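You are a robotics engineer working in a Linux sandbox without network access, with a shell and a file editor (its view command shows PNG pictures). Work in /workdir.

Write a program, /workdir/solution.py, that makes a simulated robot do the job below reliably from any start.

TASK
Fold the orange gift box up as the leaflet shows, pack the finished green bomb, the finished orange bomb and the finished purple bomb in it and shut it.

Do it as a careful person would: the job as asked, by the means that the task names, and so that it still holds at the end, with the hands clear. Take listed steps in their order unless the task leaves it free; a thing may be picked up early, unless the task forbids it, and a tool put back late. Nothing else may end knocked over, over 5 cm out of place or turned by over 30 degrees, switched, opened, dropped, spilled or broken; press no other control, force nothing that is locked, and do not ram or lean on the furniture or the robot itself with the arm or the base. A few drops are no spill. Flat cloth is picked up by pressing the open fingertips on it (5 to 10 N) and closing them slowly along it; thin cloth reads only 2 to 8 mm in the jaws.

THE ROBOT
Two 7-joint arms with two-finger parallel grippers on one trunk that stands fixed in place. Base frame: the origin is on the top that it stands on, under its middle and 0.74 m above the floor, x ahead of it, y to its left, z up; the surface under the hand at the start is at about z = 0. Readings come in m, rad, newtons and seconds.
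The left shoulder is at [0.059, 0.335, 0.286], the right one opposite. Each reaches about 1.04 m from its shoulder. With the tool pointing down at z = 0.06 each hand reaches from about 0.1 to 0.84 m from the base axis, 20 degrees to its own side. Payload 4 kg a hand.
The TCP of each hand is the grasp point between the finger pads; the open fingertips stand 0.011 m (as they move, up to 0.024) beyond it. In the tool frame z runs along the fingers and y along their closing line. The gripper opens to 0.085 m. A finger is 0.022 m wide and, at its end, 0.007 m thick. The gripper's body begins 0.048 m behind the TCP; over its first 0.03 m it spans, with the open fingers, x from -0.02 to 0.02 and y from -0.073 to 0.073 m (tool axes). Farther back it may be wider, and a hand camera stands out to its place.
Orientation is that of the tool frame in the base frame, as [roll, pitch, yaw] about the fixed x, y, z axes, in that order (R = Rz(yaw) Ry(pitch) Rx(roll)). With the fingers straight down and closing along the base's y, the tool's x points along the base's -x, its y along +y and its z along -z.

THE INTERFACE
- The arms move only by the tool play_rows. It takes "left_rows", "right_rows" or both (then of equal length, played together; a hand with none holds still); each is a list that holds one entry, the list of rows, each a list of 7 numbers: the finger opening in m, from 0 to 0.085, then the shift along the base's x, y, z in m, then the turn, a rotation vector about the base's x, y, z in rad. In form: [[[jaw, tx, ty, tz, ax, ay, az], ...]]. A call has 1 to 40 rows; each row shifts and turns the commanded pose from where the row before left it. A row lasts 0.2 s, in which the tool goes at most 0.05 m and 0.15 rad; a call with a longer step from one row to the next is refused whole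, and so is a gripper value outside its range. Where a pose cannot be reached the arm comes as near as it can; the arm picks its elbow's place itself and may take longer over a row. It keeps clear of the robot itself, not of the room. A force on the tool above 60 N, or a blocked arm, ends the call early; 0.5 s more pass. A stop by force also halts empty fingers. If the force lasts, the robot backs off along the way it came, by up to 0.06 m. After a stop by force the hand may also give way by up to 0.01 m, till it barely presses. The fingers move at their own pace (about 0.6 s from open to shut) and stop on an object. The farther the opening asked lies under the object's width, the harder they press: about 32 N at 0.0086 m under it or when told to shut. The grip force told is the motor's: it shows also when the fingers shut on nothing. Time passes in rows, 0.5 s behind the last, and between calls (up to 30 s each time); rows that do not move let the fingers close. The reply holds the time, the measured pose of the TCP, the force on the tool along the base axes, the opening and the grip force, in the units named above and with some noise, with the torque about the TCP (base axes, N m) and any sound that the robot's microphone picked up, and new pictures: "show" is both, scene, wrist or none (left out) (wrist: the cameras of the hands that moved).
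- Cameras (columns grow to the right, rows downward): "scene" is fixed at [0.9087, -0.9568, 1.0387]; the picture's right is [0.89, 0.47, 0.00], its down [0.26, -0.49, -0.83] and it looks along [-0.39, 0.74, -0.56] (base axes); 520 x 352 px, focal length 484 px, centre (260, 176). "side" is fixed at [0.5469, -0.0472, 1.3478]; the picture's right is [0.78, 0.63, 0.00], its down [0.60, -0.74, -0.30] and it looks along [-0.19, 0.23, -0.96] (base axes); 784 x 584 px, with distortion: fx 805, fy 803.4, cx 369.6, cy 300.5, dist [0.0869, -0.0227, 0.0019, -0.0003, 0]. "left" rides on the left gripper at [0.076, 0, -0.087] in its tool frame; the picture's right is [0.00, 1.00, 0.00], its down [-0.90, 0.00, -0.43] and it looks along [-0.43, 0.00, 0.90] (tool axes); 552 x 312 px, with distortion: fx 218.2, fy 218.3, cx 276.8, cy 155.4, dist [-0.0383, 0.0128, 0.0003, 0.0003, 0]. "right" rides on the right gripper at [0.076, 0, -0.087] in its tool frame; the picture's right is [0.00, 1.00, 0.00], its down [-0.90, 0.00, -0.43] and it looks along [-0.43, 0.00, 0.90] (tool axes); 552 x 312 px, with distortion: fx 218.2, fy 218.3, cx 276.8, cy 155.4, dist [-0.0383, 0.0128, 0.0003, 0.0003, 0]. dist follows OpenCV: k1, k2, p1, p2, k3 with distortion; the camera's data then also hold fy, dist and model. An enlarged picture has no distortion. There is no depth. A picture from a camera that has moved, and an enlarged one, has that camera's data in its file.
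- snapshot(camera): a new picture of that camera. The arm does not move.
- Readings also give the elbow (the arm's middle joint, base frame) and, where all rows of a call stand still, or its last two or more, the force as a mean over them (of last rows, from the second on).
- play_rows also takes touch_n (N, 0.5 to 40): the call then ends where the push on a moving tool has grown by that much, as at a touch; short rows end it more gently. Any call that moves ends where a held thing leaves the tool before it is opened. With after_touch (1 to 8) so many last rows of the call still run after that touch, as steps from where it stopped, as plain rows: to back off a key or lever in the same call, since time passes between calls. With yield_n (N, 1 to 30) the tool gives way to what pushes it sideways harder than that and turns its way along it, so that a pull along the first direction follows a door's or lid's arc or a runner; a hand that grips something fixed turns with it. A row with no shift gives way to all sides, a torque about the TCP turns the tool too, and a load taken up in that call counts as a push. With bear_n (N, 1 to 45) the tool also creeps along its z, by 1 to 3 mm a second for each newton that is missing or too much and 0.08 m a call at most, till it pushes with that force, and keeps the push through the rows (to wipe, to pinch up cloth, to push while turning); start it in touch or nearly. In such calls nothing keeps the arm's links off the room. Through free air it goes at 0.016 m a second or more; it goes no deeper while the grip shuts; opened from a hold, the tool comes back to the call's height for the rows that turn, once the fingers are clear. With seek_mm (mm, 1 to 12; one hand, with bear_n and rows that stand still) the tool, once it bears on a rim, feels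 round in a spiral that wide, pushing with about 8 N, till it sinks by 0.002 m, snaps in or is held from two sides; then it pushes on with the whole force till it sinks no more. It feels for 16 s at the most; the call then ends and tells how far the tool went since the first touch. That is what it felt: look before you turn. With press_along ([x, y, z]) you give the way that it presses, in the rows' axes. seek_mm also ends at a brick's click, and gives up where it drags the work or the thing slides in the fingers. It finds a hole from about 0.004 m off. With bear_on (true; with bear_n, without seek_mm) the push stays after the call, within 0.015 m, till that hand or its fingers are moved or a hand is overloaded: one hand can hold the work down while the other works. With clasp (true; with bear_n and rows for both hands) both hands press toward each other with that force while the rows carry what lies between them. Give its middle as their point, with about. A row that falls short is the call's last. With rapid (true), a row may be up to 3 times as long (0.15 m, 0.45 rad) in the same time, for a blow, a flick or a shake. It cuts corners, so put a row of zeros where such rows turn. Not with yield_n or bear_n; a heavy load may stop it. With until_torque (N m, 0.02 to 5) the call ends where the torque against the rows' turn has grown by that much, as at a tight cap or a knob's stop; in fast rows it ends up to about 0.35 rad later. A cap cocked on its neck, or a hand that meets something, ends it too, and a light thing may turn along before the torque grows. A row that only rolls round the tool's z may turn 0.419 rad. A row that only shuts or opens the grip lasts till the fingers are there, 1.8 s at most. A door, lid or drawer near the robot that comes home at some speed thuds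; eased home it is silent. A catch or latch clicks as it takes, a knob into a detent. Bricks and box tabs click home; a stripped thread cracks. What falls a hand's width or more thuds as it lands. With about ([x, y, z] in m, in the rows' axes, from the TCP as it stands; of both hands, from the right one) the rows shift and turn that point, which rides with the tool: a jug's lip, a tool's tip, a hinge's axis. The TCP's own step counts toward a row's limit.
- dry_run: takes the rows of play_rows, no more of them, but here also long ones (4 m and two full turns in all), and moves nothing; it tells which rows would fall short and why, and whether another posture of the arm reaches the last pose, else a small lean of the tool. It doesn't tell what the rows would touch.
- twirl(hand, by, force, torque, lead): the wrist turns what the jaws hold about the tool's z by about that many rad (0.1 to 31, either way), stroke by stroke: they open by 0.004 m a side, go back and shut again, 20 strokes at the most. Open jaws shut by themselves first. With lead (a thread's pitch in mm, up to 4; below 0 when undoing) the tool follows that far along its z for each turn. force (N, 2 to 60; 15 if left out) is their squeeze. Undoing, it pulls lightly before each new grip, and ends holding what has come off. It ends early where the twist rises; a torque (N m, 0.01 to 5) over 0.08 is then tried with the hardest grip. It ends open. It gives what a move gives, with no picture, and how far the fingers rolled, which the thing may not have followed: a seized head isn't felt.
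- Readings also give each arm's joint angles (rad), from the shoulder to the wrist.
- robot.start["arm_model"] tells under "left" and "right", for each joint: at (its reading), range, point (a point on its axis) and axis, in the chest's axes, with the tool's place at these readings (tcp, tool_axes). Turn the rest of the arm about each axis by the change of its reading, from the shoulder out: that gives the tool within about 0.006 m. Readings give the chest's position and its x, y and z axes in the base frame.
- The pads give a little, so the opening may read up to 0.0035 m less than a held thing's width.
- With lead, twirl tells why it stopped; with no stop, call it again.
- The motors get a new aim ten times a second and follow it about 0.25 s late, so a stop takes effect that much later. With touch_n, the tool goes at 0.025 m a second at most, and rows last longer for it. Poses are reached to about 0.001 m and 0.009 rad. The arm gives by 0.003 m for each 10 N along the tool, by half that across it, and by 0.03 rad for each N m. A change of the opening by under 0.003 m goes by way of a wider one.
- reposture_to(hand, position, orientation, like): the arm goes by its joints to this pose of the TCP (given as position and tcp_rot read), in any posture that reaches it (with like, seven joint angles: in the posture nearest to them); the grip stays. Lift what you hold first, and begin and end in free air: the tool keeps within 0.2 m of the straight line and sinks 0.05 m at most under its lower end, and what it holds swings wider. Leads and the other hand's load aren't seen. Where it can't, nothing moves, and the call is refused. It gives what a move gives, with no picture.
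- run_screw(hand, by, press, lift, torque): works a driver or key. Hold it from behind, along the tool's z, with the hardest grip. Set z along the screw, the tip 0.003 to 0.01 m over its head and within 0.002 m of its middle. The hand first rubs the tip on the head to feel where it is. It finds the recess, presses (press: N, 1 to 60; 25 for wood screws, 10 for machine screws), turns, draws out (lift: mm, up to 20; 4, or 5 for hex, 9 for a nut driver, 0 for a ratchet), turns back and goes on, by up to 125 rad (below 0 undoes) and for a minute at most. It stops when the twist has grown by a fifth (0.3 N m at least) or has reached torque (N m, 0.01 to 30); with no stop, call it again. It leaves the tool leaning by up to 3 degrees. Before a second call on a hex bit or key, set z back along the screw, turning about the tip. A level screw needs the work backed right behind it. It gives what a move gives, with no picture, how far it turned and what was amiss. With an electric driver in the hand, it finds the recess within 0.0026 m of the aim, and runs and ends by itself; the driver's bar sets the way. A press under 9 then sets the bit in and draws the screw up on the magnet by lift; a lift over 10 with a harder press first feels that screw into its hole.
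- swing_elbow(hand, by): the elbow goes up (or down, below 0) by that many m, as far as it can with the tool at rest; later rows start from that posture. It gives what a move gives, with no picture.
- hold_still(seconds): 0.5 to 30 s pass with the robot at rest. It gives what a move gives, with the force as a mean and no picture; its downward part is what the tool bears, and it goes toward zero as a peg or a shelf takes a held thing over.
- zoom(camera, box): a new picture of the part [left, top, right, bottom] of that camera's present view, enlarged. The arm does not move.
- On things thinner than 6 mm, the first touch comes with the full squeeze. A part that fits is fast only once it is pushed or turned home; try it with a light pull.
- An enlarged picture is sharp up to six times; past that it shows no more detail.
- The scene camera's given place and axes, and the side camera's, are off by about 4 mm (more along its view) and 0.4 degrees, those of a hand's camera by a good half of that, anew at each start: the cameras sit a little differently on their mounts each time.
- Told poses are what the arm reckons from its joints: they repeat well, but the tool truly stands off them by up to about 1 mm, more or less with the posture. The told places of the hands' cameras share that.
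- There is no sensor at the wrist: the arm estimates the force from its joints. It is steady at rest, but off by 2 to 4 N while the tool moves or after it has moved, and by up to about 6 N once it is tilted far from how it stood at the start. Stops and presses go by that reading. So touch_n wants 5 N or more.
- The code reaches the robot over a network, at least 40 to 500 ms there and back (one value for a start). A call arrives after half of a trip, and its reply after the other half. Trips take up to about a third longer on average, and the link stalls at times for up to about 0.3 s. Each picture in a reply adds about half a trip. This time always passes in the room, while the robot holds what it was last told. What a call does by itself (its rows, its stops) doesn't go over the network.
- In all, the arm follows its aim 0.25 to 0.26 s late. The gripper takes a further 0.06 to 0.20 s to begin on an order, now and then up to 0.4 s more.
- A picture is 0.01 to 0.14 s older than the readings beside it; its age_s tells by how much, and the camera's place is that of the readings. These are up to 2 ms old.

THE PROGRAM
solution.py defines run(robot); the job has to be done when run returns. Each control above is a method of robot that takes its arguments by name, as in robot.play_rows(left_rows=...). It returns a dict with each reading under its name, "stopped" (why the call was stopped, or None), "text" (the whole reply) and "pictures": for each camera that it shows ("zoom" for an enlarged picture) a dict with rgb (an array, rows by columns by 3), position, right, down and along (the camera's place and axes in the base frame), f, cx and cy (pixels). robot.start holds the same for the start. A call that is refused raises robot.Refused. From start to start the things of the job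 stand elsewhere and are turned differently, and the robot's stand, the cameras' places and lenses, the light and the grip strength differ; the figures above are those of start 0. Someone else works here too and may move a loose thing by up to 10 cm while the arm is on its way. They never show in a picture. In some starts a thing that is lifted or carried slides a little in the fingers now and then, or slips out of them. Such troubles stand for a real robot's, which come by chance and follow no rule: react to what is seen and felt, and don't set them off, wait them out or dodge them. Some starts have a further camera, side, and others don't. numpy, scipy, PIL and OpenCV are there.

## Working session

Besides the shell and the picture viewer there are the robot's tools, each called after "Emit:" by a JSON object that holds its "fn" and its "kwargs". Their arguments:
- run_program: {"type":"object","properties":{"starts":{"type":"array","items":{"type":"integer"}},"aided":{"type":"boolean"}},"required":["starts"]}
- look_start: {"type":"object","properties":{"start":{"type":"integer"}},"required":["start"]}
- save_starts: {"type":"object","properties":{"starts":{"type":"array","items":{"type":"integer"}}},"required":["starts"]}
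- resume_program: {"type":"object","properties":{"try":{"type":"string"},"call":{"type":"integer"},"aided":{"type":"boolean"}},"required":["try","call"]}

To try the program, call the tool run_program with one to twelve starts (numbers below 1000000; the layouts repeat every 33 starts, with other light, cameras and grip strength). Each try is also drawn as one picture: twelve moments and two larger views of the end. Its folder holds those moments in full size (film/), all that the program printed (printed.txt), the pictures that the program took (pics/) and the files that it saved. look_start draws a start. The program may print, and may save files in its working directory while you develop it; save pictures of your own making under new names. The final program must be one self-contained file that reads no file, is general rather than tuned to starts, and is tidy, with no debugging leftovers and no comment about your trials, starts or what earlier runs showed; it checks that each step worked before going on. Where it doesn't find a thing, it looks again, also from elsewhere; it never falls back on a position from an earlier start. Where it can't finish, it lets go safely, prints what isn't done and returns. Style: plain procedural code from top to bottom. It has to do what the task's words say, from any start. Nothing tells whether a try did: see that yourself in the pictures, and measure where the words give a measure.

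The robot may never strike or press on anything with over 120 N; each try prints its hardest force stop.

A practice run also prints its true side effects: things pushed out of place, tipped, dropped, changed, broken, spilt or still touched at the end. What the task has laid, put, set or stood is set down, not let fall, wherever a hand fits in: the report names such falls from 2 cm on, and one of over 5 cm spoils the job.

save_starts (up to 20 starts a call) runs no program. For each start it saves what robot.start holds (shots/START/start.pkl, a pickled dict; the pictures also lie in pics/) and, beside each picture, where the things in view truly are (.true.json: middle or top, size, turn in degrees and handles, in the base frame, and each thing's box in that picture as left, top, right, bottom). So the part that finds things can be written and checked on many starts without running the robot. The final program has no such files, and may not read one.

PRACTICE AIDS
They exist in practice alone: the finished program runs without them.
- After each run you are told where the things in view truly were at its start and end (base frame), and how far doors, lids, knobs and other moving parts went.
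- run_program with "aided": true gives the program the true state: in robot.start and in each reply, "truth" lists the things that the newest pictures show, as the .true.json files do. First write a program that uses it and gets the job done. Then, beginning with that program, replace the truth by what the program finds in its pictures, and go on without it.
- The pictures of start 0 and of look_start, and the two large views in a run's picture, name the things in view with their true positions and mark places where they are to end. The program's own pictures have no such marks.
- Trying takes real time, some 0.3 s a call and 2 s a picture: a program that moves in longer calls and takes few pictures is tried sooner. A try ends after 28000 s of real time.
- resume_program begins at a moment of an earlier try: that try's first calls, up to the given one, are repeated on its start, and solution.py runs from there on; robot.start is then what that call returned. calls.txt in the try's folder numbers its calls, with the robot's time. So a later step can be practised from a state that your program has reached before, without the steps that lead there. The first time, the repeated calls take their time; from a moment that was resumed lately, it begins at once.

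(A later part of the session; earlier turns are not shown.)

```bash
cd /workdir; cat src/a_core.py src/b_model.py src/dev.py watch.py
```

```text
import re
from functools import partial
from types import SimpleNamespace

import cv2
import numpy as np
from scipy import ndimage, optimize
from scipy.spatial.transform import Rotation

HANDS, SIDES = ('left', 'right'), (1, -1)
SHOULDER = {'left': np.array([60., 330., 286.]), 'right': np.array([60., -330., 286.])}
UPPER_ARM, FOREARM, WRIST_BACK = 421., 314., 309.5
BOMB_RADIUS, BOARD_HEIGHT = 25.5, 12.
BOMB_TILTS = (62, 110)  # a fallen bomb rests on its cup's side, or on the cup's rim and the ball
CRUISE = 300.  # the TCP's height at which a hand and its load pass over the open lid

# The robot, its latest readings, the hands' commanded poses and what is known of the scene.
S = SimpleNamespace(robot=None, last=None, aim={}, holder=None, clicked=False, rehearsal=None, too_tight=[], out_of_reach=[],
                    box=None, angles={}, hoped={}, mounts={}, bombs={}, table=None, board=None, leaflet=None, things=[])


class Failed(Exception):
    """A step could not be done."""


# ---------------------------------------------------------------- geometry (mm and degrees)

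def sin(a):
    return np.sin(np.radians(a))


def cos(a):
    return np.cos(np.radians(a))


def angle_of(x, y):
    return np.degrees(np.arctan2(y, x))


def wrap(a):
    return (a + 180) % 360 - 180


def turn(x=0., y=0., z=0.):
    return cv2.Rodrigues(np.radians([x, y, z]))[0]


def pointing_down(yaw):
    return np.array([[cos(yaw), sin(yaw), 0], [sin(yaw), -cos(yaw), 0], [0, 0, -1.]])


def to_world(points, box=None):
    x, y, yaw = S.box if box is None else box
    return np.asarray(points, float) @ turn(z=yaw).T + [x, y, 0]


def to_box(points, box=None):
    x, y, yaw = S.box if box is None else box
    return (np.asarray(points, float) - [x, y, 0]) @ turn(z=yaw)


def angle(crease):
    return S.angles.get(crease, 0)


def tip_length(gap):
    """How far the fingertips stand beyond the TCP."""
    return 24 - np.sqrt(57 ** 2 - 5 ** 2) + np.sqrt(57 ** 2 - (gap / 2 - 5) ** 2)


def world_pose(point, axes, gap=0., x=0., y=0.):
    """The pose (TCP, axes, opening) that puts the point (x, y) of the fingertips' plane at `point`."""
    return np.asarray(point, float) - axes @ [x, y, tip_length(gap)], axes, gap


def at(side, X, Y, Z, yaw=-90, lean=0, fwd=0, gap=0, x=0, y=0):
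    """A pose in the box's frame, mirrored for side -1; the hand leans outward by `lean` and to the front by `fwd`."""
    axes = turn(z=S.box[2]) @ turn(y=side * lean) @ turn(x=fwd) @ pointing_down(yaw if side > 0 else 180 - yaw)
    return world_pose(to_world([side * X, Y, Z]), axes, gap, x, side * y)


def ready(side):
    """Where a hand waits and has the box in view: as nearly abreast of it as there is room for."""
    def swung(by):
        place, axes, gap = at(side, 200, -50, 230, yaw=-20, lean=20, gap=85)
        return to_world(turn(z=-side * by) @ to_box(place)), turn(z=-side * by) @ axes, gap

    if S.rehearsal is not None:
        return ()
    return max(map(swung, (0, 12, -12, 24, 36, -24, 48, 60, -40, 72, -56, 84)),
               key=lambda pose: min(hand_room(arm(side), *pose[:2], S.things + ROBOT_PARTS), pose[0][0] - 150, 10))


def backed(pose, distance):
    """The pose drawn back along the fingers."""
    return pose[0] - distance * pose[1][:, 2], pose[1], pose[2]


def shifted(pose, dx=0., dy=0., dz=0., gap=None):
    return pose[0] + [dx, dy, dz], pose[1], pose[2] if gap is None else gap


def high(pose):
    return shifted(pose, dz=max(CRUISE - pose[0][2], 0))


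# ---------------------------------------------------------------- motion

def call(control, **arguments):
    try:
        S.last = control(**arguments)
    except S.robot.Refused as why:
        raise Failed(str(why)) from None
    S.clicked |= 'click' in S.last['text']
    dbg_note(S.last)


def measured(hand):
    axes = Rotation.from_euler('xyz', S.last[hand + '_tcp_rot']).as_matrix()
    return 1000 * np.array(S.last[hand + '_position']), axes, 1000 * S.last[hand + '_finger_gap']


def tip(hand):
    """Where the fingertips' middle is, in the box's frame."""
    place, axes, gap = measured(hand)
    return to_box(place + axes[:, 2] * tip_length(gap))


def force(hand):
    return np.array(S.last[hand + '_contact_force']) @ turn(z=S.box[2])


def sync(hand):
    place, axes, gap = measured(hand)
    S.aim[hand] = place, axes, S.aim[hand][2] if hand in S.aim else min(max(gap, 0), 85)


def split(hand, pose):
    """A pose's tilt (a rotation vector) and yaw, the yaw unwound as the wrist has to hold it."""
    place, axes, _ = pose
    yaw = angle_of(axes[0, 0] - axes[1, 1], axes[1, 0] + axes[0, 1])
    reach = place - WRIST_BACK * axes[:, 2] - SHOULDER[hand]
    outward = angle_of(reach[0], reach[1])
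    tilt = Rotation.from_matrix(axes @ pointing_down(yaw).T).as_rotvec(degrees=True)
    return tilt, outward + wrap(yaw - outward)


def rows_for(keys, step):
    """Rows that take the hands through keys: dicts of hand -> pose, with 'rows' for a least number of rows."""
    hands = [hand for hand in HANDS if any(hand in key for key in keys)]
    rows, owners = {hand: [] for hand in hands}, []
    now = {hand: S.aim[hand] for hand in hands}
    for index, key in enumerate(keys):
        count, ends = key.get('rows', 1), {}
        for hand in hands:
            a, b = now[hand], key.get(hand, now[hand])
            (tilt_a, yaw_a), (tilt_b, yaw_b) = split(hand, a), split(hand, b)
            ends[hand] = a, b, tilt_a, tilt_b, yaw_a, yaw_b
            swing = np.linalg.norm(tilt_b - tilt_a) + abs(yaw_b - yaw_a)
            count = max(count, int(np.ceil(max(np.linalg.norm(b[0] - a[0]) / key.get('step', step), swing / 8) - 1e-6)))
        for hand in hands:
            a, b, tilt_a, tilt_b, yaw_a, yaw_b = ends[hand]
            before = a[1]
            for t in np.arange(1, count + 1) / count:
                axes = turn(*(tilt_a + t * (tilt_b - tilt_a))) @ pointing_down(yaw_a + t * (yaw_b - yaw_a))
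                gap = np.clip(a[2] + t * (b[2] - a[2]), 0, 85)
                spin = Rotation.from_matrix(axes @ before.T).as_rotvec()
                rows[hand].append([float(v) for v in (gap / 1000, *(b[0] - a[0]) / count / 1000, *spin)])
                before = axes
            now[hand] = b
        owners += [index] * count
    return rows, now, owners


def unwound(keys):
    """The keys, with a way up over the lid and down again wherever a wrist has to turn far in free air."""
    now, safe = dict(S.aim), []
    for key in keys:
        far = [hand for hand in HANDS if hand in key and 90 < min(now[hand][0][2], key[hand][0][2]) < CRUISE - 1
               and abs(split(hand, key[hand])[1] - split(hand, now[hand])[1]) > 185]
        safe += [{hand: high(poses[hand]) for hand in far} for poses in (now, key) if far] + [key]
        now.update(key)
    return safe


def play(keys, step=40, carrying=False, roughly=False, **options):
    """Move through the keys. Returns whether a touch (or the loss of what is carried) ended the move; fails on other stops.

    Rows are relative, so their errors add up; in free air the reckoning is set right by the readings."""
    if S.rehearsal is not None:
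        S.rehearsal += keys
        return False
    keys = unwound(keys)
    rows, ends, owners = rows_for(keys, step)
    for first in range(0, len(owners), 40):
        call(S.robot.play_rows, **{hand + '_rows': [rows[hand][first:first + 40]] for hand in rows}, **options)
        why = S.last['stopped'] or ('a pose is out of reach' if 'short by' in S.last['text'] else None)
        if not why:
            continue
        dbg_stop(why)
        for hand in rows:
            sync(hand)
        if roughly and not S.last['stopped']:
            return False
        if 'held thing' in why and not carrying:
            row = re.search(r'row (\d+)', why)
            done = owners[min(first + (int(row.group(1)) - 1 if row else 0), len(owners) - 1)]
            goals = {hand: pose for key in keys[:done + 1] for hand, pose in key.items() if hand in HANDS}
            return play([{**keys[done], **goals}] + keys[done + 1:], step, False, roughly, **options)
        if 'held thing' in why or 'changed by' in why:
            return True
        raise Failed(why)
    S.aim.update(ends)
    for hand in rows:
        if ends[hand][0][2] > 110 and np.linalg.norm(measured(hand)[0] - ends[hand][0]) > 1.5:
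            sync(hand)
    return False


def move(hand, poses, **options):
    """Move one hand through poses; a pair (pose, n) takes n rows at least."""
    return play([{hand: p[0], 'rows': p[1]} if len(p) == 2 else {hand: p} for p in poses], **options)


def travel(goals):
    """Bring hands to their poses, over the top of all that stands on the table and in a bow round the trunk."""
    def midway(hand):
        a, b = high(S.aim[hand]), high(goals[hand])
        (tilt_a, yaw_a), (tilt_b, yaw_b), (x, y, z) = split(hand, a), split(hand, b), (a[0] + b[0]) / 2
        return np.array([max(x, 300 - 0.3 * abs(y)), y, z]), turn(*(tilt_a + tilt_b) / 2) @ pointing_down((yaw_a + yaw_b) / 2), b[2]

    if S.rehearsal is not None:
        return
    far = [hand for hand in goals if np.linalg.norm((goals[hand][0] - S.aim[hand][0])[:2]) > 50]
    if far:
        play([{hand: high(S.aim[hand]) for hand in far}, {hand: midway(hand) for hand in far}, {hand: high(goals[hand]) for hand in far}], roughly=True)
    if any(not np.allclose(a, b, atol=slack) for hand in goals for a, b, slack in zip(goals[hand], S.aim[hand], (3, 0.02, 0.1))):
        play([goals])


def wait(seconds):
    if S.rehearsal is None:
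        call(S.robot.hold_still, seconds=seconds)


def raise_elbow(hand):
    """Swing an elbow that has drifted toward the other arm back up."""
    tcp, axes, _ = measured(hand)
    drift = 1000 * np.array(S.last[hand + '_elbow']) - elbow_for(hand, tcp - WRIST_BACK * axes[:, 2])
    if drift[1] * np.sign(SHOULDER[hand][1]) < -40:
        call(S.robot.swing_elbow, hand=hand, by=0.1)
        dbg_log('elbow', drift, 1000 * np.array(S.last[hand + '_elbow']) - elbow_for(hand, tcp - WRIST_BACK * axes[:, 2]), S.last['text'][:150])


def touch(hand, pose, newtons=6):
    """Creep toward the pose until something is felt; tells whether it was."""
    return move(hand, [pose], step=2, touch_n=newtons)


def hold_down(hand, pose, way, newtons=35):
    """Come by way of some poses, press the card onto the table and keep pressing while the other hand works."""
    move(hand, way + [backed(pose, 16)])
    if S.rehearsal is not None:
        S.rehearsal += [{'pressed': pose[0] + pose[1] @ [0, y * pose[2] / 2, 24]} for y in (1, -1)]
        return
    raise_elbow(hand)
    if not touch(hand, backed(pose, -12)):
        raise Failed('the card was not felt under the hand')
    still = [[S.aim[hand][2] / 1000] + [0.] * 6] * 6
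    call(S.robot.play_rows, **{hand + '_rows': [still]}, bear_n=newtons, bear_on=True, press_along=[0, 0, -1])
    sync(hand)
    S.holder = hand, way
    dbg('hold', hand)


def let_go():
    """Take the pressing hand off the card and back the way it came."""
    if S.holder:
        (hand, way), S.holder = S.holder, None
        move(hand, [(shifted(S.aim[hand], dz=28), 4)])
        sync(hand)
        move(hand, way[::-1] + [ready(1 if hand == arm(1) else -1)])
        sync(hand)


def begin(robot):
    S.robot, S.last, S.aim = robot, robot.start, {}
    for hand in HANDS:
        sync(hand)


def arm(side):
    """The hand on that side of the box."""
    return HANDS[0 if side * sin(S.box[2]) > 0 else 1]


def other(hand):
    return HANDS[hand == 'left']


def go_home():
    """Bring each hand in front of its shoulder, with the elbow up and the wrist in the middle of its range."""
    for hand in sorted(HANDS, key=lambda hand: abs(measured(hand)[0][1] - SHOULDER[hand][1])):
        for x, y, z in ((0.38, 1, 0.32), (0.38, 1.4, 0.38), (0.45, 0.8, 0.42)):
            try:
                call(S.robot.reposture_to, hand=hand, position=[x, y * SHOULDER[hand][1] / 1000, z], orientation=[np.pi, 0., 0.],
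                     like=[0., 0.1, 0., 1.65, 0., 1.4, 0.])
                break
            except Failed as why:
                dbg_log('home refused', hand, why)
                continue
        sync(hand)


# ---------------------------------------------------------------- the box's shape

HALF_CARD = 1.25


def make_panels():
    """The blank's panels: name -> (parent, a point on the crease, the crease's axis, outline), as the blank lies flat.

    The floor's own angle is its tilt off the table, which it has while the creased back wall lies flat."""
    def both(points):
        return points + [(-x, y) for x, y in points[::-1]]

    panels = {
        'floor': (None, (0, 51), (-1, 0), both([(107, -51), (107, 51)])),
        'front': ('floor', (0, -51), (-1, 0), both([(104, -119.4), (104, -51)])),
        'back': ('floor', (0, 51), (1, 0), both([(104, 51), (104, 119.2)])),
        'lid': ('back', (0, 119.2), (1, 0), both([(98.5, 119.2), (98.5, 218.1)])),
        'tuck': ('lid', (0, 218.1), (1, 0), both([(93, 218.1), (93, 260), (87.2, 275.8), (72, 282.4)]))}
    ear = [(104, 54), (151.3, 54), (151.3, 101), (129, 116.6), (104, 116.6)]
    wing = [(96.3, 124), (104, 124.5), (126.5, 132.5), (145, 148.5), (157.3, 169), (157.3, 193), (99, 214), (96.3, 214)]
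    for side in (1, -1):
        for name, parent, crease, outline in (
                (('ear', side, 1), 'back', 104, ear),
                (('ear', side, -1), 'front', 104, [(x, -y) for x, y in ear]),
                (('wing', side), 'lid', 96.3, wing),
                (('outer', side), 'floor', 107, [(107, -52), (175.5, -52), (175.5, 52), (107, 52)]),
                (('top', side), ('outer', side), 175.5, [(175.5, -49), (181.4, -49), (181.4, 49), (175.5, 49)]),
                (('inner', side), ('top', side), 181.4, [(181.4, -48.4), (248.8, -45.4), (248.8, 45.4), (181.4, 48.4)])):
            panels[name] = parent, (side * crease, 0), (0, -side), [(side * x, y) for x, y in outline]
    return panels


PANELS = make_panels()


def frames(angles):
    """Each panel's axes and shift from the flat blank to the box's frame, with the creases at these angles."""
    placed = {None: (np.eye(3), np.array([0, 0, HALF_CARD]))}
    for name, (parent, point, axis, _) in PANELS.items():
        axes, shift = placed[parent]
        if angles.get(name):
            bend, point = turn(*np.multiply(axis, angles[name])), np.array([*point, 0.])
            axes, shift = axes @ bend, shift + axes @ (point - bend @ point)
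        placed[name] = axes, shift
    return np.array([placed[name][0] for name in PANELS]), np.array([placed[name][1] for name in PANELS])


def folded(angles):
    """Each panel's outline in the box's frame."""
    return {name: np.array(PANELS[name][3]) @ axes[:, :2].T + shift for name, axes, shift in zip(PANELS, *frames(angles))}


def hangs_on(panel, crease):
    return panel is not None and (panel == crease or hangs_on(PANELS[panel][0], crease))


def along_outline(outline, spacing):
    """Points along a closed outline, and the direction of the edge at each."""
    points, directions = [], []
    for a, b in zip(outline, np.roll(outline, -1, 0)):
        length = np.linalg.norm(b - a)
        count = max(round(length / spacing), 1)
        points.append(a + (np.arange(count)[:, None] + 0.5) / count * (b - a))
        directions.append(np.tile((b - a) / length, (count, 1)))
    return np.concatenate(points), np.concatenate(directions)


def placed_at(points, boxes):
    """Points of the box's frame in the base frame, for many poses of the box at once."""
    c, s = cos(boxes[:, 2:]), sin(boxes[:, 2:])
    X, Y = points[:, 0], points[:, 1]
    return boxes[:, :1] + c * X - s * Y, boxes[:, 1:2] + s * X + c * Y
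# ---- development only
import builtins
np.set_printoptions(precision=1,suppress=True,linewidth=200)
_log=open('log.txt','w'); T={}; ONLY=[]; CAM={}
def log(*a): builtins.print(*a,file=_log); _log.flush()
def dbg_note(r):
    for l in (r.get('text') or '').split('\n'):
        if 'click' in l or 'thud' in l or 'crack' in l: log('  SOUND',l[:200])
    t=r.get('truth')
    if t:
        if isinstance(t,dict): t=t.get('things',t)
        for x in t: T[x['name'].replace('orange gift box ','')]=x
    return r
def dbg_stop(why):
    if ('changed by' not in why and ('held thing' not in why or S.bombs and A().get('TF',0)>30)) or 'other arm' in why: log('  STOP',why[:200], [l for l in S.last['text'].split('\n') if 'short' in l][0][:300] if 'reach' in why else '')
def A(): return {''.join(w[0] for w in k.split()).upper():v['now'] for k,v in T.items() if 'now' in v and (not ONLY or ''.join(w[0] for w in k.split()).upper() in ONLY)}
def brief():
    if 'orange gift box' not in T: return ''
    b=T['orange gift box']
    return f"[{b['centre'][0]*1000:.0f} {b['centre'][1]*1000:.0f} {b['yaw']:.0f}"+(f" t{b['tilt']}" if b['tilt'] else '')+'] '+' '.join(f'{k}={v:.0f}' for k,v in sorted(A().items()) if abs(v)>1.5)
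def dbg(t,h=None,q=False):
    if S.rehearsal is not None: return
    s=''
    if h:
        s=f"{h[0]} {tip(h).round(0)} F{force(h).round(0)} g{measured(h)[2]:.0f}".replace('. ',' ').replace('.]',']')
        if q: s+=' q'+str(np.degrees(S.last[h+'_joint angles']).round().astype(int))
    log(t,' '.join(s.split()),brief())
def true_box():
    t=T['orange gift box']; S.box=np.array([t['centre'][0]*1000,t['centre'][1]*1000,t['yaw']],float)
def dbg_all():
    r=dbg_note(S.robot.snapshot(camera='side')); CAM['side']=r['pictures']['side']
def dbg_look(X=0,Y=0,Z=60,half=200,cam='scene'):
    if cam not in CAM: CAM[cam]=(S.robot.start.get('pictures') or {}).get(cam) or S.robot.snapshot(camera=cam)['pictures'][cam]
    c=CAM[cam]; P=to_world([X,Y,Z])/1000-c['position']; z=P@c['along']
    u=c['cx']+c['f']*(P@c['right'])/z; v=c['cy']+c['f']*(P@c['down'])/z
    H,W=c['rgb'].shape[:2]; a=half/1000*c['f']/z; b=a*H/W
    dbg_note(S.robot.zoom(camera=cam,box=[int(max(0,u-a)),int(max(0,v-b)),int(min(W,u+a)),int(min(H,v+b))]))
def dbg_view(*a,**k): pass
def dbg_save(n): pass
LOCAL=False
def dbg_quiet():
    if not LOCAL: S.robot.zoom(camera='left',box=[270,0,280,6])
# ---- development: compares what is seen with the truth, records pictures
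import pickle
TNAMES={'front':'front wall','back':'back wall','lid':'lid','tuck':'tuck flap'}
for _s,_n in((1,'right'),(-1,'left')):
    TNAMES.update({('ear',_s,1):_n+' back ear',('ear',_s,-1):_n+' front ear',('wing',_s):_n+' lid wing',('outer',_s):_n+' outer wall',('top',_s):_n+' wall top',('inner',_s):_n+' inner wall'})
SHOTS=[]
def short(n): return n[:2].upper() if isinstance(n,str) else n[0][0].upper()+''.join('+' if k>0 else '-' for k in n[1:])
def true_state():
    if 'orange gift box' not in T: return None
    t=T['orange gift box']
    return dict(box=np.array([t['centre'][0]*1000,t['centre'][1]*1000,t['yaw']],float),tilt=t['tilt'],angles={k:T[n]['now'] for k,n in TNAMES.items() if n in T},
        bombs={c:1000*np.array(T[f'finished {c} bomb']['centre']) for c in('green','orange','purple') if f'finished {c} bomb' in T})
def dbg_log(*a): log(' ',*a)
def dbg_snap(r): return dbg_note(r)
def dbg_shot(hand,shot):
    p=dict(shot); p['rgb']=cv2.imencode('.png',np.asarray(p['rgb']))[1]
    with open('shots.pkl','ab') as f: pickle.dump(dict(hand=hand,pic=p,last={k:v for k,v in S.last.items() if k not in('pictures','truth')},truth=true_state(),
        box=S.box,angles=dict(S.angles),hoped=dict(S.hoped),mounts=dict(S.mounts),bombs=dict(S.bombs),holder=bool(S.holder)),f)
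    SHOTS.append(hand)
def dbg_seen(tag,met,hoped=()):
    t=true_state(); s=f'  #{len(SHOTS)} {tag} {met:.2f} t={S.last["clock"]:.0f}'
    if t:
        e=S.box-t['box']-[*(turn(z=t['box'][2])@[0,-51*(1-cos(t['tilt'])),0])[:2],0]; e[2]=wrap(e[2]); ta={**t['angles'],'floor':t['tilt']}
        s+=f' err{e} '+' '.join('%s=%.0f/%.0f'%(short(k),angle(k),ta.get(k,np.nan)) for k in hoped)
    else: s+=f' {S.box} '+' '.join('%s=%.0f'%(short(k),angle(k)) for k in hoped)
    if tag=='survey': s+=str([np.r_[m[:3],10*m[3:]] for m in S.mounts.values()]).replace('array','')
    log(s)
def dbg_bomb(colour,centre,fit):
    t=true_state(); log(f'  #{len(SHOTS)} bomb {colour} {fit:.2f}',centre,'err',centre-t['bombs'][colour] if t and centre is not None and colour in t['bombs'] else '')
def dbg_end():
    dbg('end'); t=true_state(); log('clock',S.last['clock'],t and {c:to_box(p,t['box']).round() for c,p in t['bombs'].items()})
    if S.box is not None: dbg_look(0,0,50,170); dbg_quiet()
```

```bash
cd /workdir; cp -r src old/src_065; cat src/d_fold.py src/f_shut.py
```

```text
# ---------------------------------------------------------------- folding
# In these steps `side` is the side of the box that the working hand comes from; the other hand holds the box.

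def lift_edge(hand, edge, length, squeeze):
    """Crease a flat flap by pressing a fingertip against its end and raising it, first a little and then far.

    edge(r, z) is the pose with the finger's side r from the crease and z over the table."""
    move(hand, [edge(length + 8, 100), edge(length + 8, 30), edge(length + 8, 10)])
    level = np.clip(tip(hand)[2], -2.5, 2) if touch(hand, edge(length + 8, -6)) else -3
    dbg('touched', hand)
    r, path = length - squeeze, []
    for top, rest in ((14, 4), (46, 16)):
        arc = [edge(r * cos(a), level + r * sin(a)) for a in range(2, top + 1, 2)]
        path += [(edge(length + 6, level - 1.5), 2), (edge(r, level - 1.5), 5), (edge(r, level + 1), 2)] + arc + [(arc[-1], 8)]
        path += arc[-2:rest // 2 - 2:-1] + [(edge(length + 8, level + r * sin(rest)), 6), edge(length + 8, level + 3)]
    move(hand, path)
    dbg('lifted', hand)


def front_edge(side, camera, r, z):
    """The finger against the front wall's end, with the hand's camera to the front (1) or to the back (-1)."""
    return at(side, 40, -51 - r, z, -90 * camera, fwd=1.5, x=-11 * camera)


def hold_back_wall(side):
    hand, pose = arm(-side), at(-side, -30, 100, 0, yaw=0, lean=30)
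    hold_down(hand, pose, [shifted(pose, dz=100)])


def crease_front_wall(side, camera, squeeze):
    edge = partial(front_edge, side, camera)
    lift_edge(arm(side), edge, 68, squeeze)
    move(arm(side), [edge(76, 100), ready(side)])


def crease_back_wall(side, camera):
    """Curl the floor up by the front wall while the back wall is held down."""
    def curl(floor):
        wall, overlap = 18 + 1.25 * floor, np.interp(floor, [0, 20], [16, 22])
        return edge(102 * cos(floor) - 102 + 66 * cos(wall), max(102 * sin(floor) + 68 * sin(wall) - overlap, 4))

    edge = partial(front_edge, side, camera)
    path = [curl(a) for a in range(0, 58, 3)]
    move(arm(side), [edge(80, 100), edge(80, 20), edge(76, 4)] + path + [(path[-1], 5)] + path[:6:-2] + [edge(75, 100), ready(side)])


def hold_side_flap(side, X, lean, swung):
    """Press the other hand's side flap down, X off the middle; the hand leans outward and is swung toward the front."""
    axes = turn(z=side * swung) @ at(-side, 0, 0, 0, 0, lean)[1]
    pose = world_pose(to_world([-side * X, 0, 0]), axes, 72)
    hold_down(arm(-side), pose, [shifted(pose, dz=130)], 42)


def behind_wall(wing, camera, X, Y, Z, back=0):
    """The finger behind the back wall on the side `wing`, with the hand's camera inward (1) or outward (-1)."""
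    return at(wing, X, Y, Z, 90 + 90 * camera, 10, -back, y=-7 * camera)


def stand_back_wall(side, wing, camera):
    """Swing the back wall and the lid up by the root of a wing of the lid."""
    def push(a):
        return pose(110, 51 + 164 * cos(a), 160 * sin(a) - 24) if a <= 80 else pose(110, 52 + 136 * cos(a), 2 + 136 * sin(a))

    pose = partial(behind_wall, wing, camera)
    travel({arm(side): pose(115, 222, 190)})
    move(arm(side), [pose(115, 222, 190), pose(110, 226, 130), pose(110, 226, 16)]
         + [push(a) for a in range(14, 123, 4)] + [push(a) for a in range(114, 49, -8)] + [pose(112, 222, 110)])
    dbg('stood', arm(side))


def fold_back_wall(side, wing, camera, top):
    """Fold the back wall far over, so that it springs back to upright."""
    def push(a):
        return pose(50, 52 + 52 * cos(a), 2 + 52 * sin(a), np.interp(a, [110, 150], [20, 10]))

    hand, pose = arm(side), partial(behind_wall, wing, camera)
    under = [pose(60, 215, 30), pose(50, 150, 35, 5), pose(50, 100, 45, 15)]
    travel({hand: pose(112, 222, 110)})
    move(hand, [pose(112, 222, 110), pose(112, 222, 30), under[0]]
         + [(stop, 5) for stop in under[1:] + [push(90)]] + [push(a) for a in [*range(95, 131, 5), *np.linspace(132, top, 10)]])
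    wait(22)
    dbg('held', hand)
    move(hand, [push(a) for a in np.arange(top - 3, 89, -6)] + under[:0:-1] + [pose(60, 170, 130), pose(60, 170, 260)])
    travel({hand: ready(side)})


def fold_front_wall(side, camera, top):
    """Fold the front wall far over. Where the wall faces the trunk, the hand works on its far half, with the camera to the back."""
    def pose(Y, Z, fwd=0):
        return at(side, 30 if camera > 0 else -55, Y, Z, -90 * camera, fwd=fwd, x=-11 * camera)

    def push(a):
        along, height = (52 * cos(a), 2 + 52 * sin(a)) if a > 90 else (65 * cos(a), max(68 * sin(a) - 16, 4))
        return pose(-52 - along, height, np.interp(a, [40, 90, 150], [0, 0, 12] if camera > 0 else [0, 12, 27]))

    hand = arm(side)
    move(hand, [pose(-132, 130), pose(-132, 40), pose(-132, 4)] + [push(a) for a in [*range(12, 139, 6), *np.linspace(140, top, 7)]])
    wait(22)
    dbg('held', hand)
    move(hand, [push(a) for a in np.arange(top, 60, -12)] + [pose(-100 if camera > 0 else -120, 130), ready(side)])


def hold_floor(side, X=20, gap=66, lean=0):
    """Reach into the box from the front with the other hand and press its floor down, X off the middle."""
    pose = at(-side, X, 3, 0, lean=lean, fwd=16, gap=gap)
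    hold_down(arm(-side), pose, [at(-side, X + 20, -80, 170, fwd=16, gap=gap), backed(pose, 100)], 42)


def fold_ear(side, end, top):
    """Sweep the ear of the back (end 1) or front (end -1) wall into the box and press it over.

    The fingertip pushes near the ear's foot, so that the wall is not tipped, and the hand lies low to pass the lid's wing."""
    def pose(X, Y, a=0):
        fwd = np.interp(a, [20, 110], [-5, 22] if end > 0 else [5, 0])
        yaw = np.interp(a, [100, 150], [-90, -110]) if end > 0 else -90
        return at(side, X, end * Y, np.interp(a, [60, 110], [13, 15]), yaw, np.interp(a, [60, 110], [55, 50]), fwd)

    def push(a):
        along, off = np.interp(a, [0, 30, 80, 150], [36, 36, 32, 36]), 11 * abs(cos(a)) + 4.5 * abs(sin(a)) + 1.25
        return pose(104 + along * cos(a) + off * sin(a), 51 - along * sin(a) + off * cos(a), a)

    hand = arm(side)
    move(hand, [pose(178, 20), pose(175, 104), pose(137, 104), (pose(137, 75), 2)] + [push(a) for a in np.linspace(0, top, 15)])
    wait(6)
    dbg('ear', hand)
    move(hand, [push(a) for a in np.linspace(top - 15, 80, 5)] + [pose(178, 20, 60)])


def fold_ears(side, tops):
    """Fold the ears of one side; tops maps an ear's end to the angle that it is pressed over to."""
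    hand, beside = arm(side), at(side, 190, -10, 110, lean=50, fwd=10)
    move(hand, [beside])
    for end, top in tops.items():
        fold_ear(side, end, top)
    move(hand, [beside, ready(side)])


def square_front_wall(side):
    """Push the front wall in until its ears stand on the floor."""
    def pose(X, Y, Z):
        return at(side, X, Y, Z, lean=50, fwd=12)

    move(arm(side), [pose(170, -70, 110), pose(135, -95, 50), pose(92, -85, 50), (pose(92, -61, 50), 6), (pose(92, -61, 50), 5),
                     (pose(92, -85, 50), 5), pose(170, -85, 110), ready(side)])


def square_back_wall(side, to):
    """Set the back wall to this angle by pinching the lid's wing."""
    def pose(back, Z, gap):
        return at(side, 132 + 0.27 * (Z - 124), 51 + Z * cos(back) - (Z - 68) * sin(angle('lid')), Z, yaw=0, lean=15, fwd=to - 90, gap=gap)

    now = min(max(angle('back') + 5, 65), to)
    move(arm(side), [at(side, 190, 10, 220, yaw=0, lean=15, gap=85), pose(now, 200, 85), pose(now, 124, 85), (pose(to, 124, 0), 12),
                     (pose(to, 124, 0), 6), (pose(to, 124, 30), 8), pose(to, 200, 40), at(side, 190, 10, 220, yaw=0, lean=15), ready(side)])


def crease_side(side, squeeze):
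    def edge(r, z):
        return at(side, 107 + r, -22, z, 180, lean=-1.5, x=11)

    lift_edge(arm(side), edge, 141.5, squeeze)
    move(arm(side), [edge(155, 130), ready(side)])


def roll_side(side, sprung):
    """Stand a creased side flap up (or catch one that has sprung out again) and roll its inner wall over the ears."""
    def rolling(roll, out=0, up=0):
        """The inner finger bears on the inner wall; from 90 degrees on the outer one backs the outer wall."""
        d = np.interp(roll, [0, 90, 150, 180], [42, 44, 44, 35])
        X = 107 - 5.9 * sin(roll / 2) - d * sin(roll) + 1.25 * cos(roll)
        Z = 69.75 + 5.9 * cos(roll / 2) + d * cos(roll) + 1.25 * sin(roll)
        lean = np.interp(roll, [0, 30, 80, 145, 165], [0, 0, 28, 8, 0])
        corner = np.interp(roll + lean, [0, 45, 70, 90, 110], [13, 11, 7, 4, 0])
        gap = np.interp(roll, [0, 40, 80], [0, 70, 76]) if roll <= 80 else (108.5 + np.interp(roll, [80, 120], [10, 0]) - X) / cos(lean)
        return at(side, X + out, -10, Z + up, lean=lean, gap=gap, y=gap / 2 + corner)

    hand, S.clicked = arm(side), False
    if sprung:
        move(hand, [rolling(90, 70, 90), rolling(90, 70, 3), (rolling(90, 0, 5), 10)])
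    else:
        move(hand, [at(side, 270, -10, 130), at(side, 270, -10, 10)]
             + [at(side, 107 + 137 * cos(a), -10, max(137 * sin(a) - 22, 6), y=13) for a in range(8, 89, 4)])
        dbg('edge', hand)
        move(hand, [rolling(a) for a in range(10, 81, 10)])
    for rolls in (range(90, 121, 10), range(130, 151, 5), range(155, 166, 5)):
        move(hand, [rolling(a) for a in rolls])
    dbg('rolled', hand)


def straddle_side(side):
    move(arm(side), [at(side, 104, -10, 130, gap=40), at(side, 100, -10, 33, gap=40)])


def seat_tab(side):
    """Pinch a rolled side wall, ever lower, and draw it down until its tab clicks into the slot; then press its top."""
    hand = arm(side)
    for Z in (33, 23, 14):
        move(hand, [(at(side, 104, -10, Z, gap=14), 3), (at(side, 104, -10, Z), 8)])
        move(hand, [(at(side, 104, -10, Z - 9), 5)])
        dbg('down', hand)
        if S.clicked and S.rehearsal is None:
            break
    move(hand, [(at(side, 104, -10, Z - 9, gap=20), 3), at(side, 104, -10, 86, gap=20), (at(side, 102, -10, 82), 3), (at(side, 102, -10, 66), 8)])
    dbg('pressed', hand)
    move(hand, [(at(side, 102, -10, 86), 2), at(side, 104, -10, 110), at(side, 150, -50, 160), ready(side)])


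def fold_wing(side, top):
    """Sweep a wing of the lid forward and press it over, so that it stays turned inward."""
    def pose(X, Y):
        return at(side, X, Y, 112, lean=52, fwd=10)

    def push(a):
        along, off = 47, 11 * abs(cos(a)) + 4.5 * abs(sin(a)) + 1.25
        return pose(96.3 + along * cos(a) + off * sin(a), 51 - along * sin(a) + off * cos(a))

    hand = arm(side)
    move(hand, [pose(200, 0), pose(195, 95), pose(150, 95)] + [push(a) for a in np.linspace(-20, top, 16)])
    wait(5)
    move(hand, [push(a) for a in np.arange(top - 13, 70, -13)] + [pose(200, -10), ready(side)])


def crease_tuck(side, back=58, forward=35):
    """Pinch the tuck and bend it forward while the lid goes back."""
    def grip(share, gap=0., s=14):
        lid, a = -back * share, forward * share
        axes = turn(z=S.box[2]) @ turn(x=a) @ turn(y=side * 15) @ pointing_down(0 if side > 0 else 180)
        return world_pose(to_world([side * 42, 51 - 98.9 * sin(lid) - s * sin(a), 69.45 + 98.9 * cos(lid) + s * cos(a)]), axes, gap)

    hand, aside = arm(side), at(side, 200, -10, 270, yaw=0, lean=15)
    move(hand, [aside, grip(0, 50, 85), grip(0, 50), (grip(0), 5)])
    move(hand, [grip(share) for share in np.linspace(0.05, 1, 20)])
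    wait(12)
    dbg('bent', hand)
    move(hand, [grip(share) for share in np.linspace(0.95, 0.5, 8)] + [(grip(0.5, 50), 4), grip(0.5, 50, 85), aside, ready(side)])


# ---------------------------------------------------------------- shutting
# The hand of `side` works on the lid, while a fingertip of the other hand backs the box.

def backstop(side, X, Y):
    return at(-side, X, Y, 44, lean=62, fwd=-11, x=11)


def way_behind(side):
    return [shifted(backstop(side, 135, 68), dz=110), backstop(side, 130, 68), backstop(side, 66, 68)]


def on_tuck(lid, tuck, s):
    """Y and Z of the spot on the tuck's outer face that lies s from its crease."""
    a = lid + tuck
    return np.array([53 - 98.9 * sin(lid) - s * sin(a) + 1.25 * cos(a), 69.45 + 98.9 * cos(lid) + s * cos(a) + 1.25 * sin(a)])


def bend_lid(side, lid0, tuck0):
    """Bring the lid forward and the tuck in with one fingertip, on the tuck's end and then on its face, and hold them so."""
    def finger(a):
        tuck = np.interp(a, [lid0 + tuck0, max(lid0 + tuck0 + 10, 60), 90, 140], [tuck0, 75, 93, 121])
        fwd = np.interp(a, [40, 110, 160], [-28, 0, 8])
        s, x = (63, 10) if a - fwd < 90 else (42, -11)
        return at(side, -50, *on_tuck(a - tuck, tuck, s), lean=5, fwd=fwd, x=x)

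    hand, stopper, first, way = arm(side), arm(-side), lid0 + tuck0, way_behind(side)
    play([{hand: at(side, 200, -40, 260), stopper: way[0]}, {hand: at(side, -50, -10, 270, lean=5), stopper: way[1]}])
    move(hand, [shifted(finger(first - 12), dz=40)] + [(finger(first - a), 2) for a in (12, 8, 4, 0)]
         + [finger(a) for a in np.arange(first + 3, 101, 3)])
    dbg('upright', hand)
    play([{stopper: way[2]}, {stopper: backstop(side, 66, 53), 'rows': 5}] + [{hand: finger(a)} for a in range(102, 167, 3)] + [{'rows': 30}])
    dbg('bent', hand)
    move(hand, [(at(side, -50, -85, 110, lean=5), 10), at(side, -45, -90, 180, lean=5), at(side, 100, -80, 220, lean=8)])
    play([{stopper: pose} for pose in way[::-1]] + [{hand: ready(side), stopper: ready(-side)}])


def shut_lid(side, yaw, lid0, tuck0):
    """With the open hand astride the lid's edge, the front finger guides the tuck inside the front wall and the rear one presses the lid home."""
    def astride(front, rear):
        span = np.subtract(rear, front)
        return at(side, -35, *(front + span / 2), yaw, lean=3, fwd=angle_of(*span), gap=np.hypot(*span))

    def guiding(lid, tuck, s, gap=84):
        fwd = np.interp(lid + tuck, [90, 170, 187], [-10, 12, 20])
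        return astride(on_tuck(lid, tuck, s), on_tuck(lid, tuck, s) + gap * np.array([cos(fwd), sin(fwd)]))

    def on_lid(lid):
        return np.array([51 - 43 * sin(lid) + 1.25 * cos(lid), 69.45 + 43 * cos(lid) + 1.25 * sin(lid)])

    hand, stopper, way = arm(side), arm(-side), way_behind(side)
    start, entry = guiding(min(lid0, 62) - 4, tuck0 - 10, 45), np.interp(lid0, [40, 50], [48, 40]) if lid0 + tuck0 < 150 else 62
    play([{hand: at(side, 100, -40, 240, yaw, gap=84), stopper: way[0]}, {hand: shifted(start, dz=220 - start[0][2]), stopper: way[1]},
          {stopper: way[2], 'rows': 4}])
    sync(stopper)
    play([{stopper: backstop(side, 66, 52), 'rows': 5}, {hand: start}])
    dbg('stopper', stopper)
    move(hand, [guiding(min(lid0, 62) * (1 - t * t) + entry * t * t, tuck0 + (121 - tuck0) * t, 45 - 9 * t) for t in np.linspace(0, 1, 22)])
    dbg('entry', hand)
    move(hand, [guiding(lid, 121, 36, 84 - 30 * t) for t, lid in zip(np.linspace(0, 1, 10), np.linspace(entry, 65, 10))])
    dbg('inside', hand)
    dbg('stopper', stopper)
    move(hand, [(astride([-39, 79], on_lid(71)), 5)])
    dbg('lid pressed', hand)
    move(hand, [(astride([-62, 77], on_lid(71)), 6)])
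    dbg('handed over', hand)
    move(hand, [(astride([-68, 72], on_lid(84)), 6), (astride([-68, 64], on_lid(96)), 6)])
    dbg('home', hand)
    move(hand, [(astride([-51, 63], on_lid(96)), 6), (astride([-51, 63], on_lid(96)), 40)])
    dbg('held', hand)
    move(hand, [(astride([-64, 64], on_lid(96)), 4), (astride([-64, 85], [8, 85]), 8), astride([-64, 160], [8, 160])])
    play([{stopper: pose} for pose in way[::-1]] + [{hand: ready(side), stopper: ready(-side)}])
```

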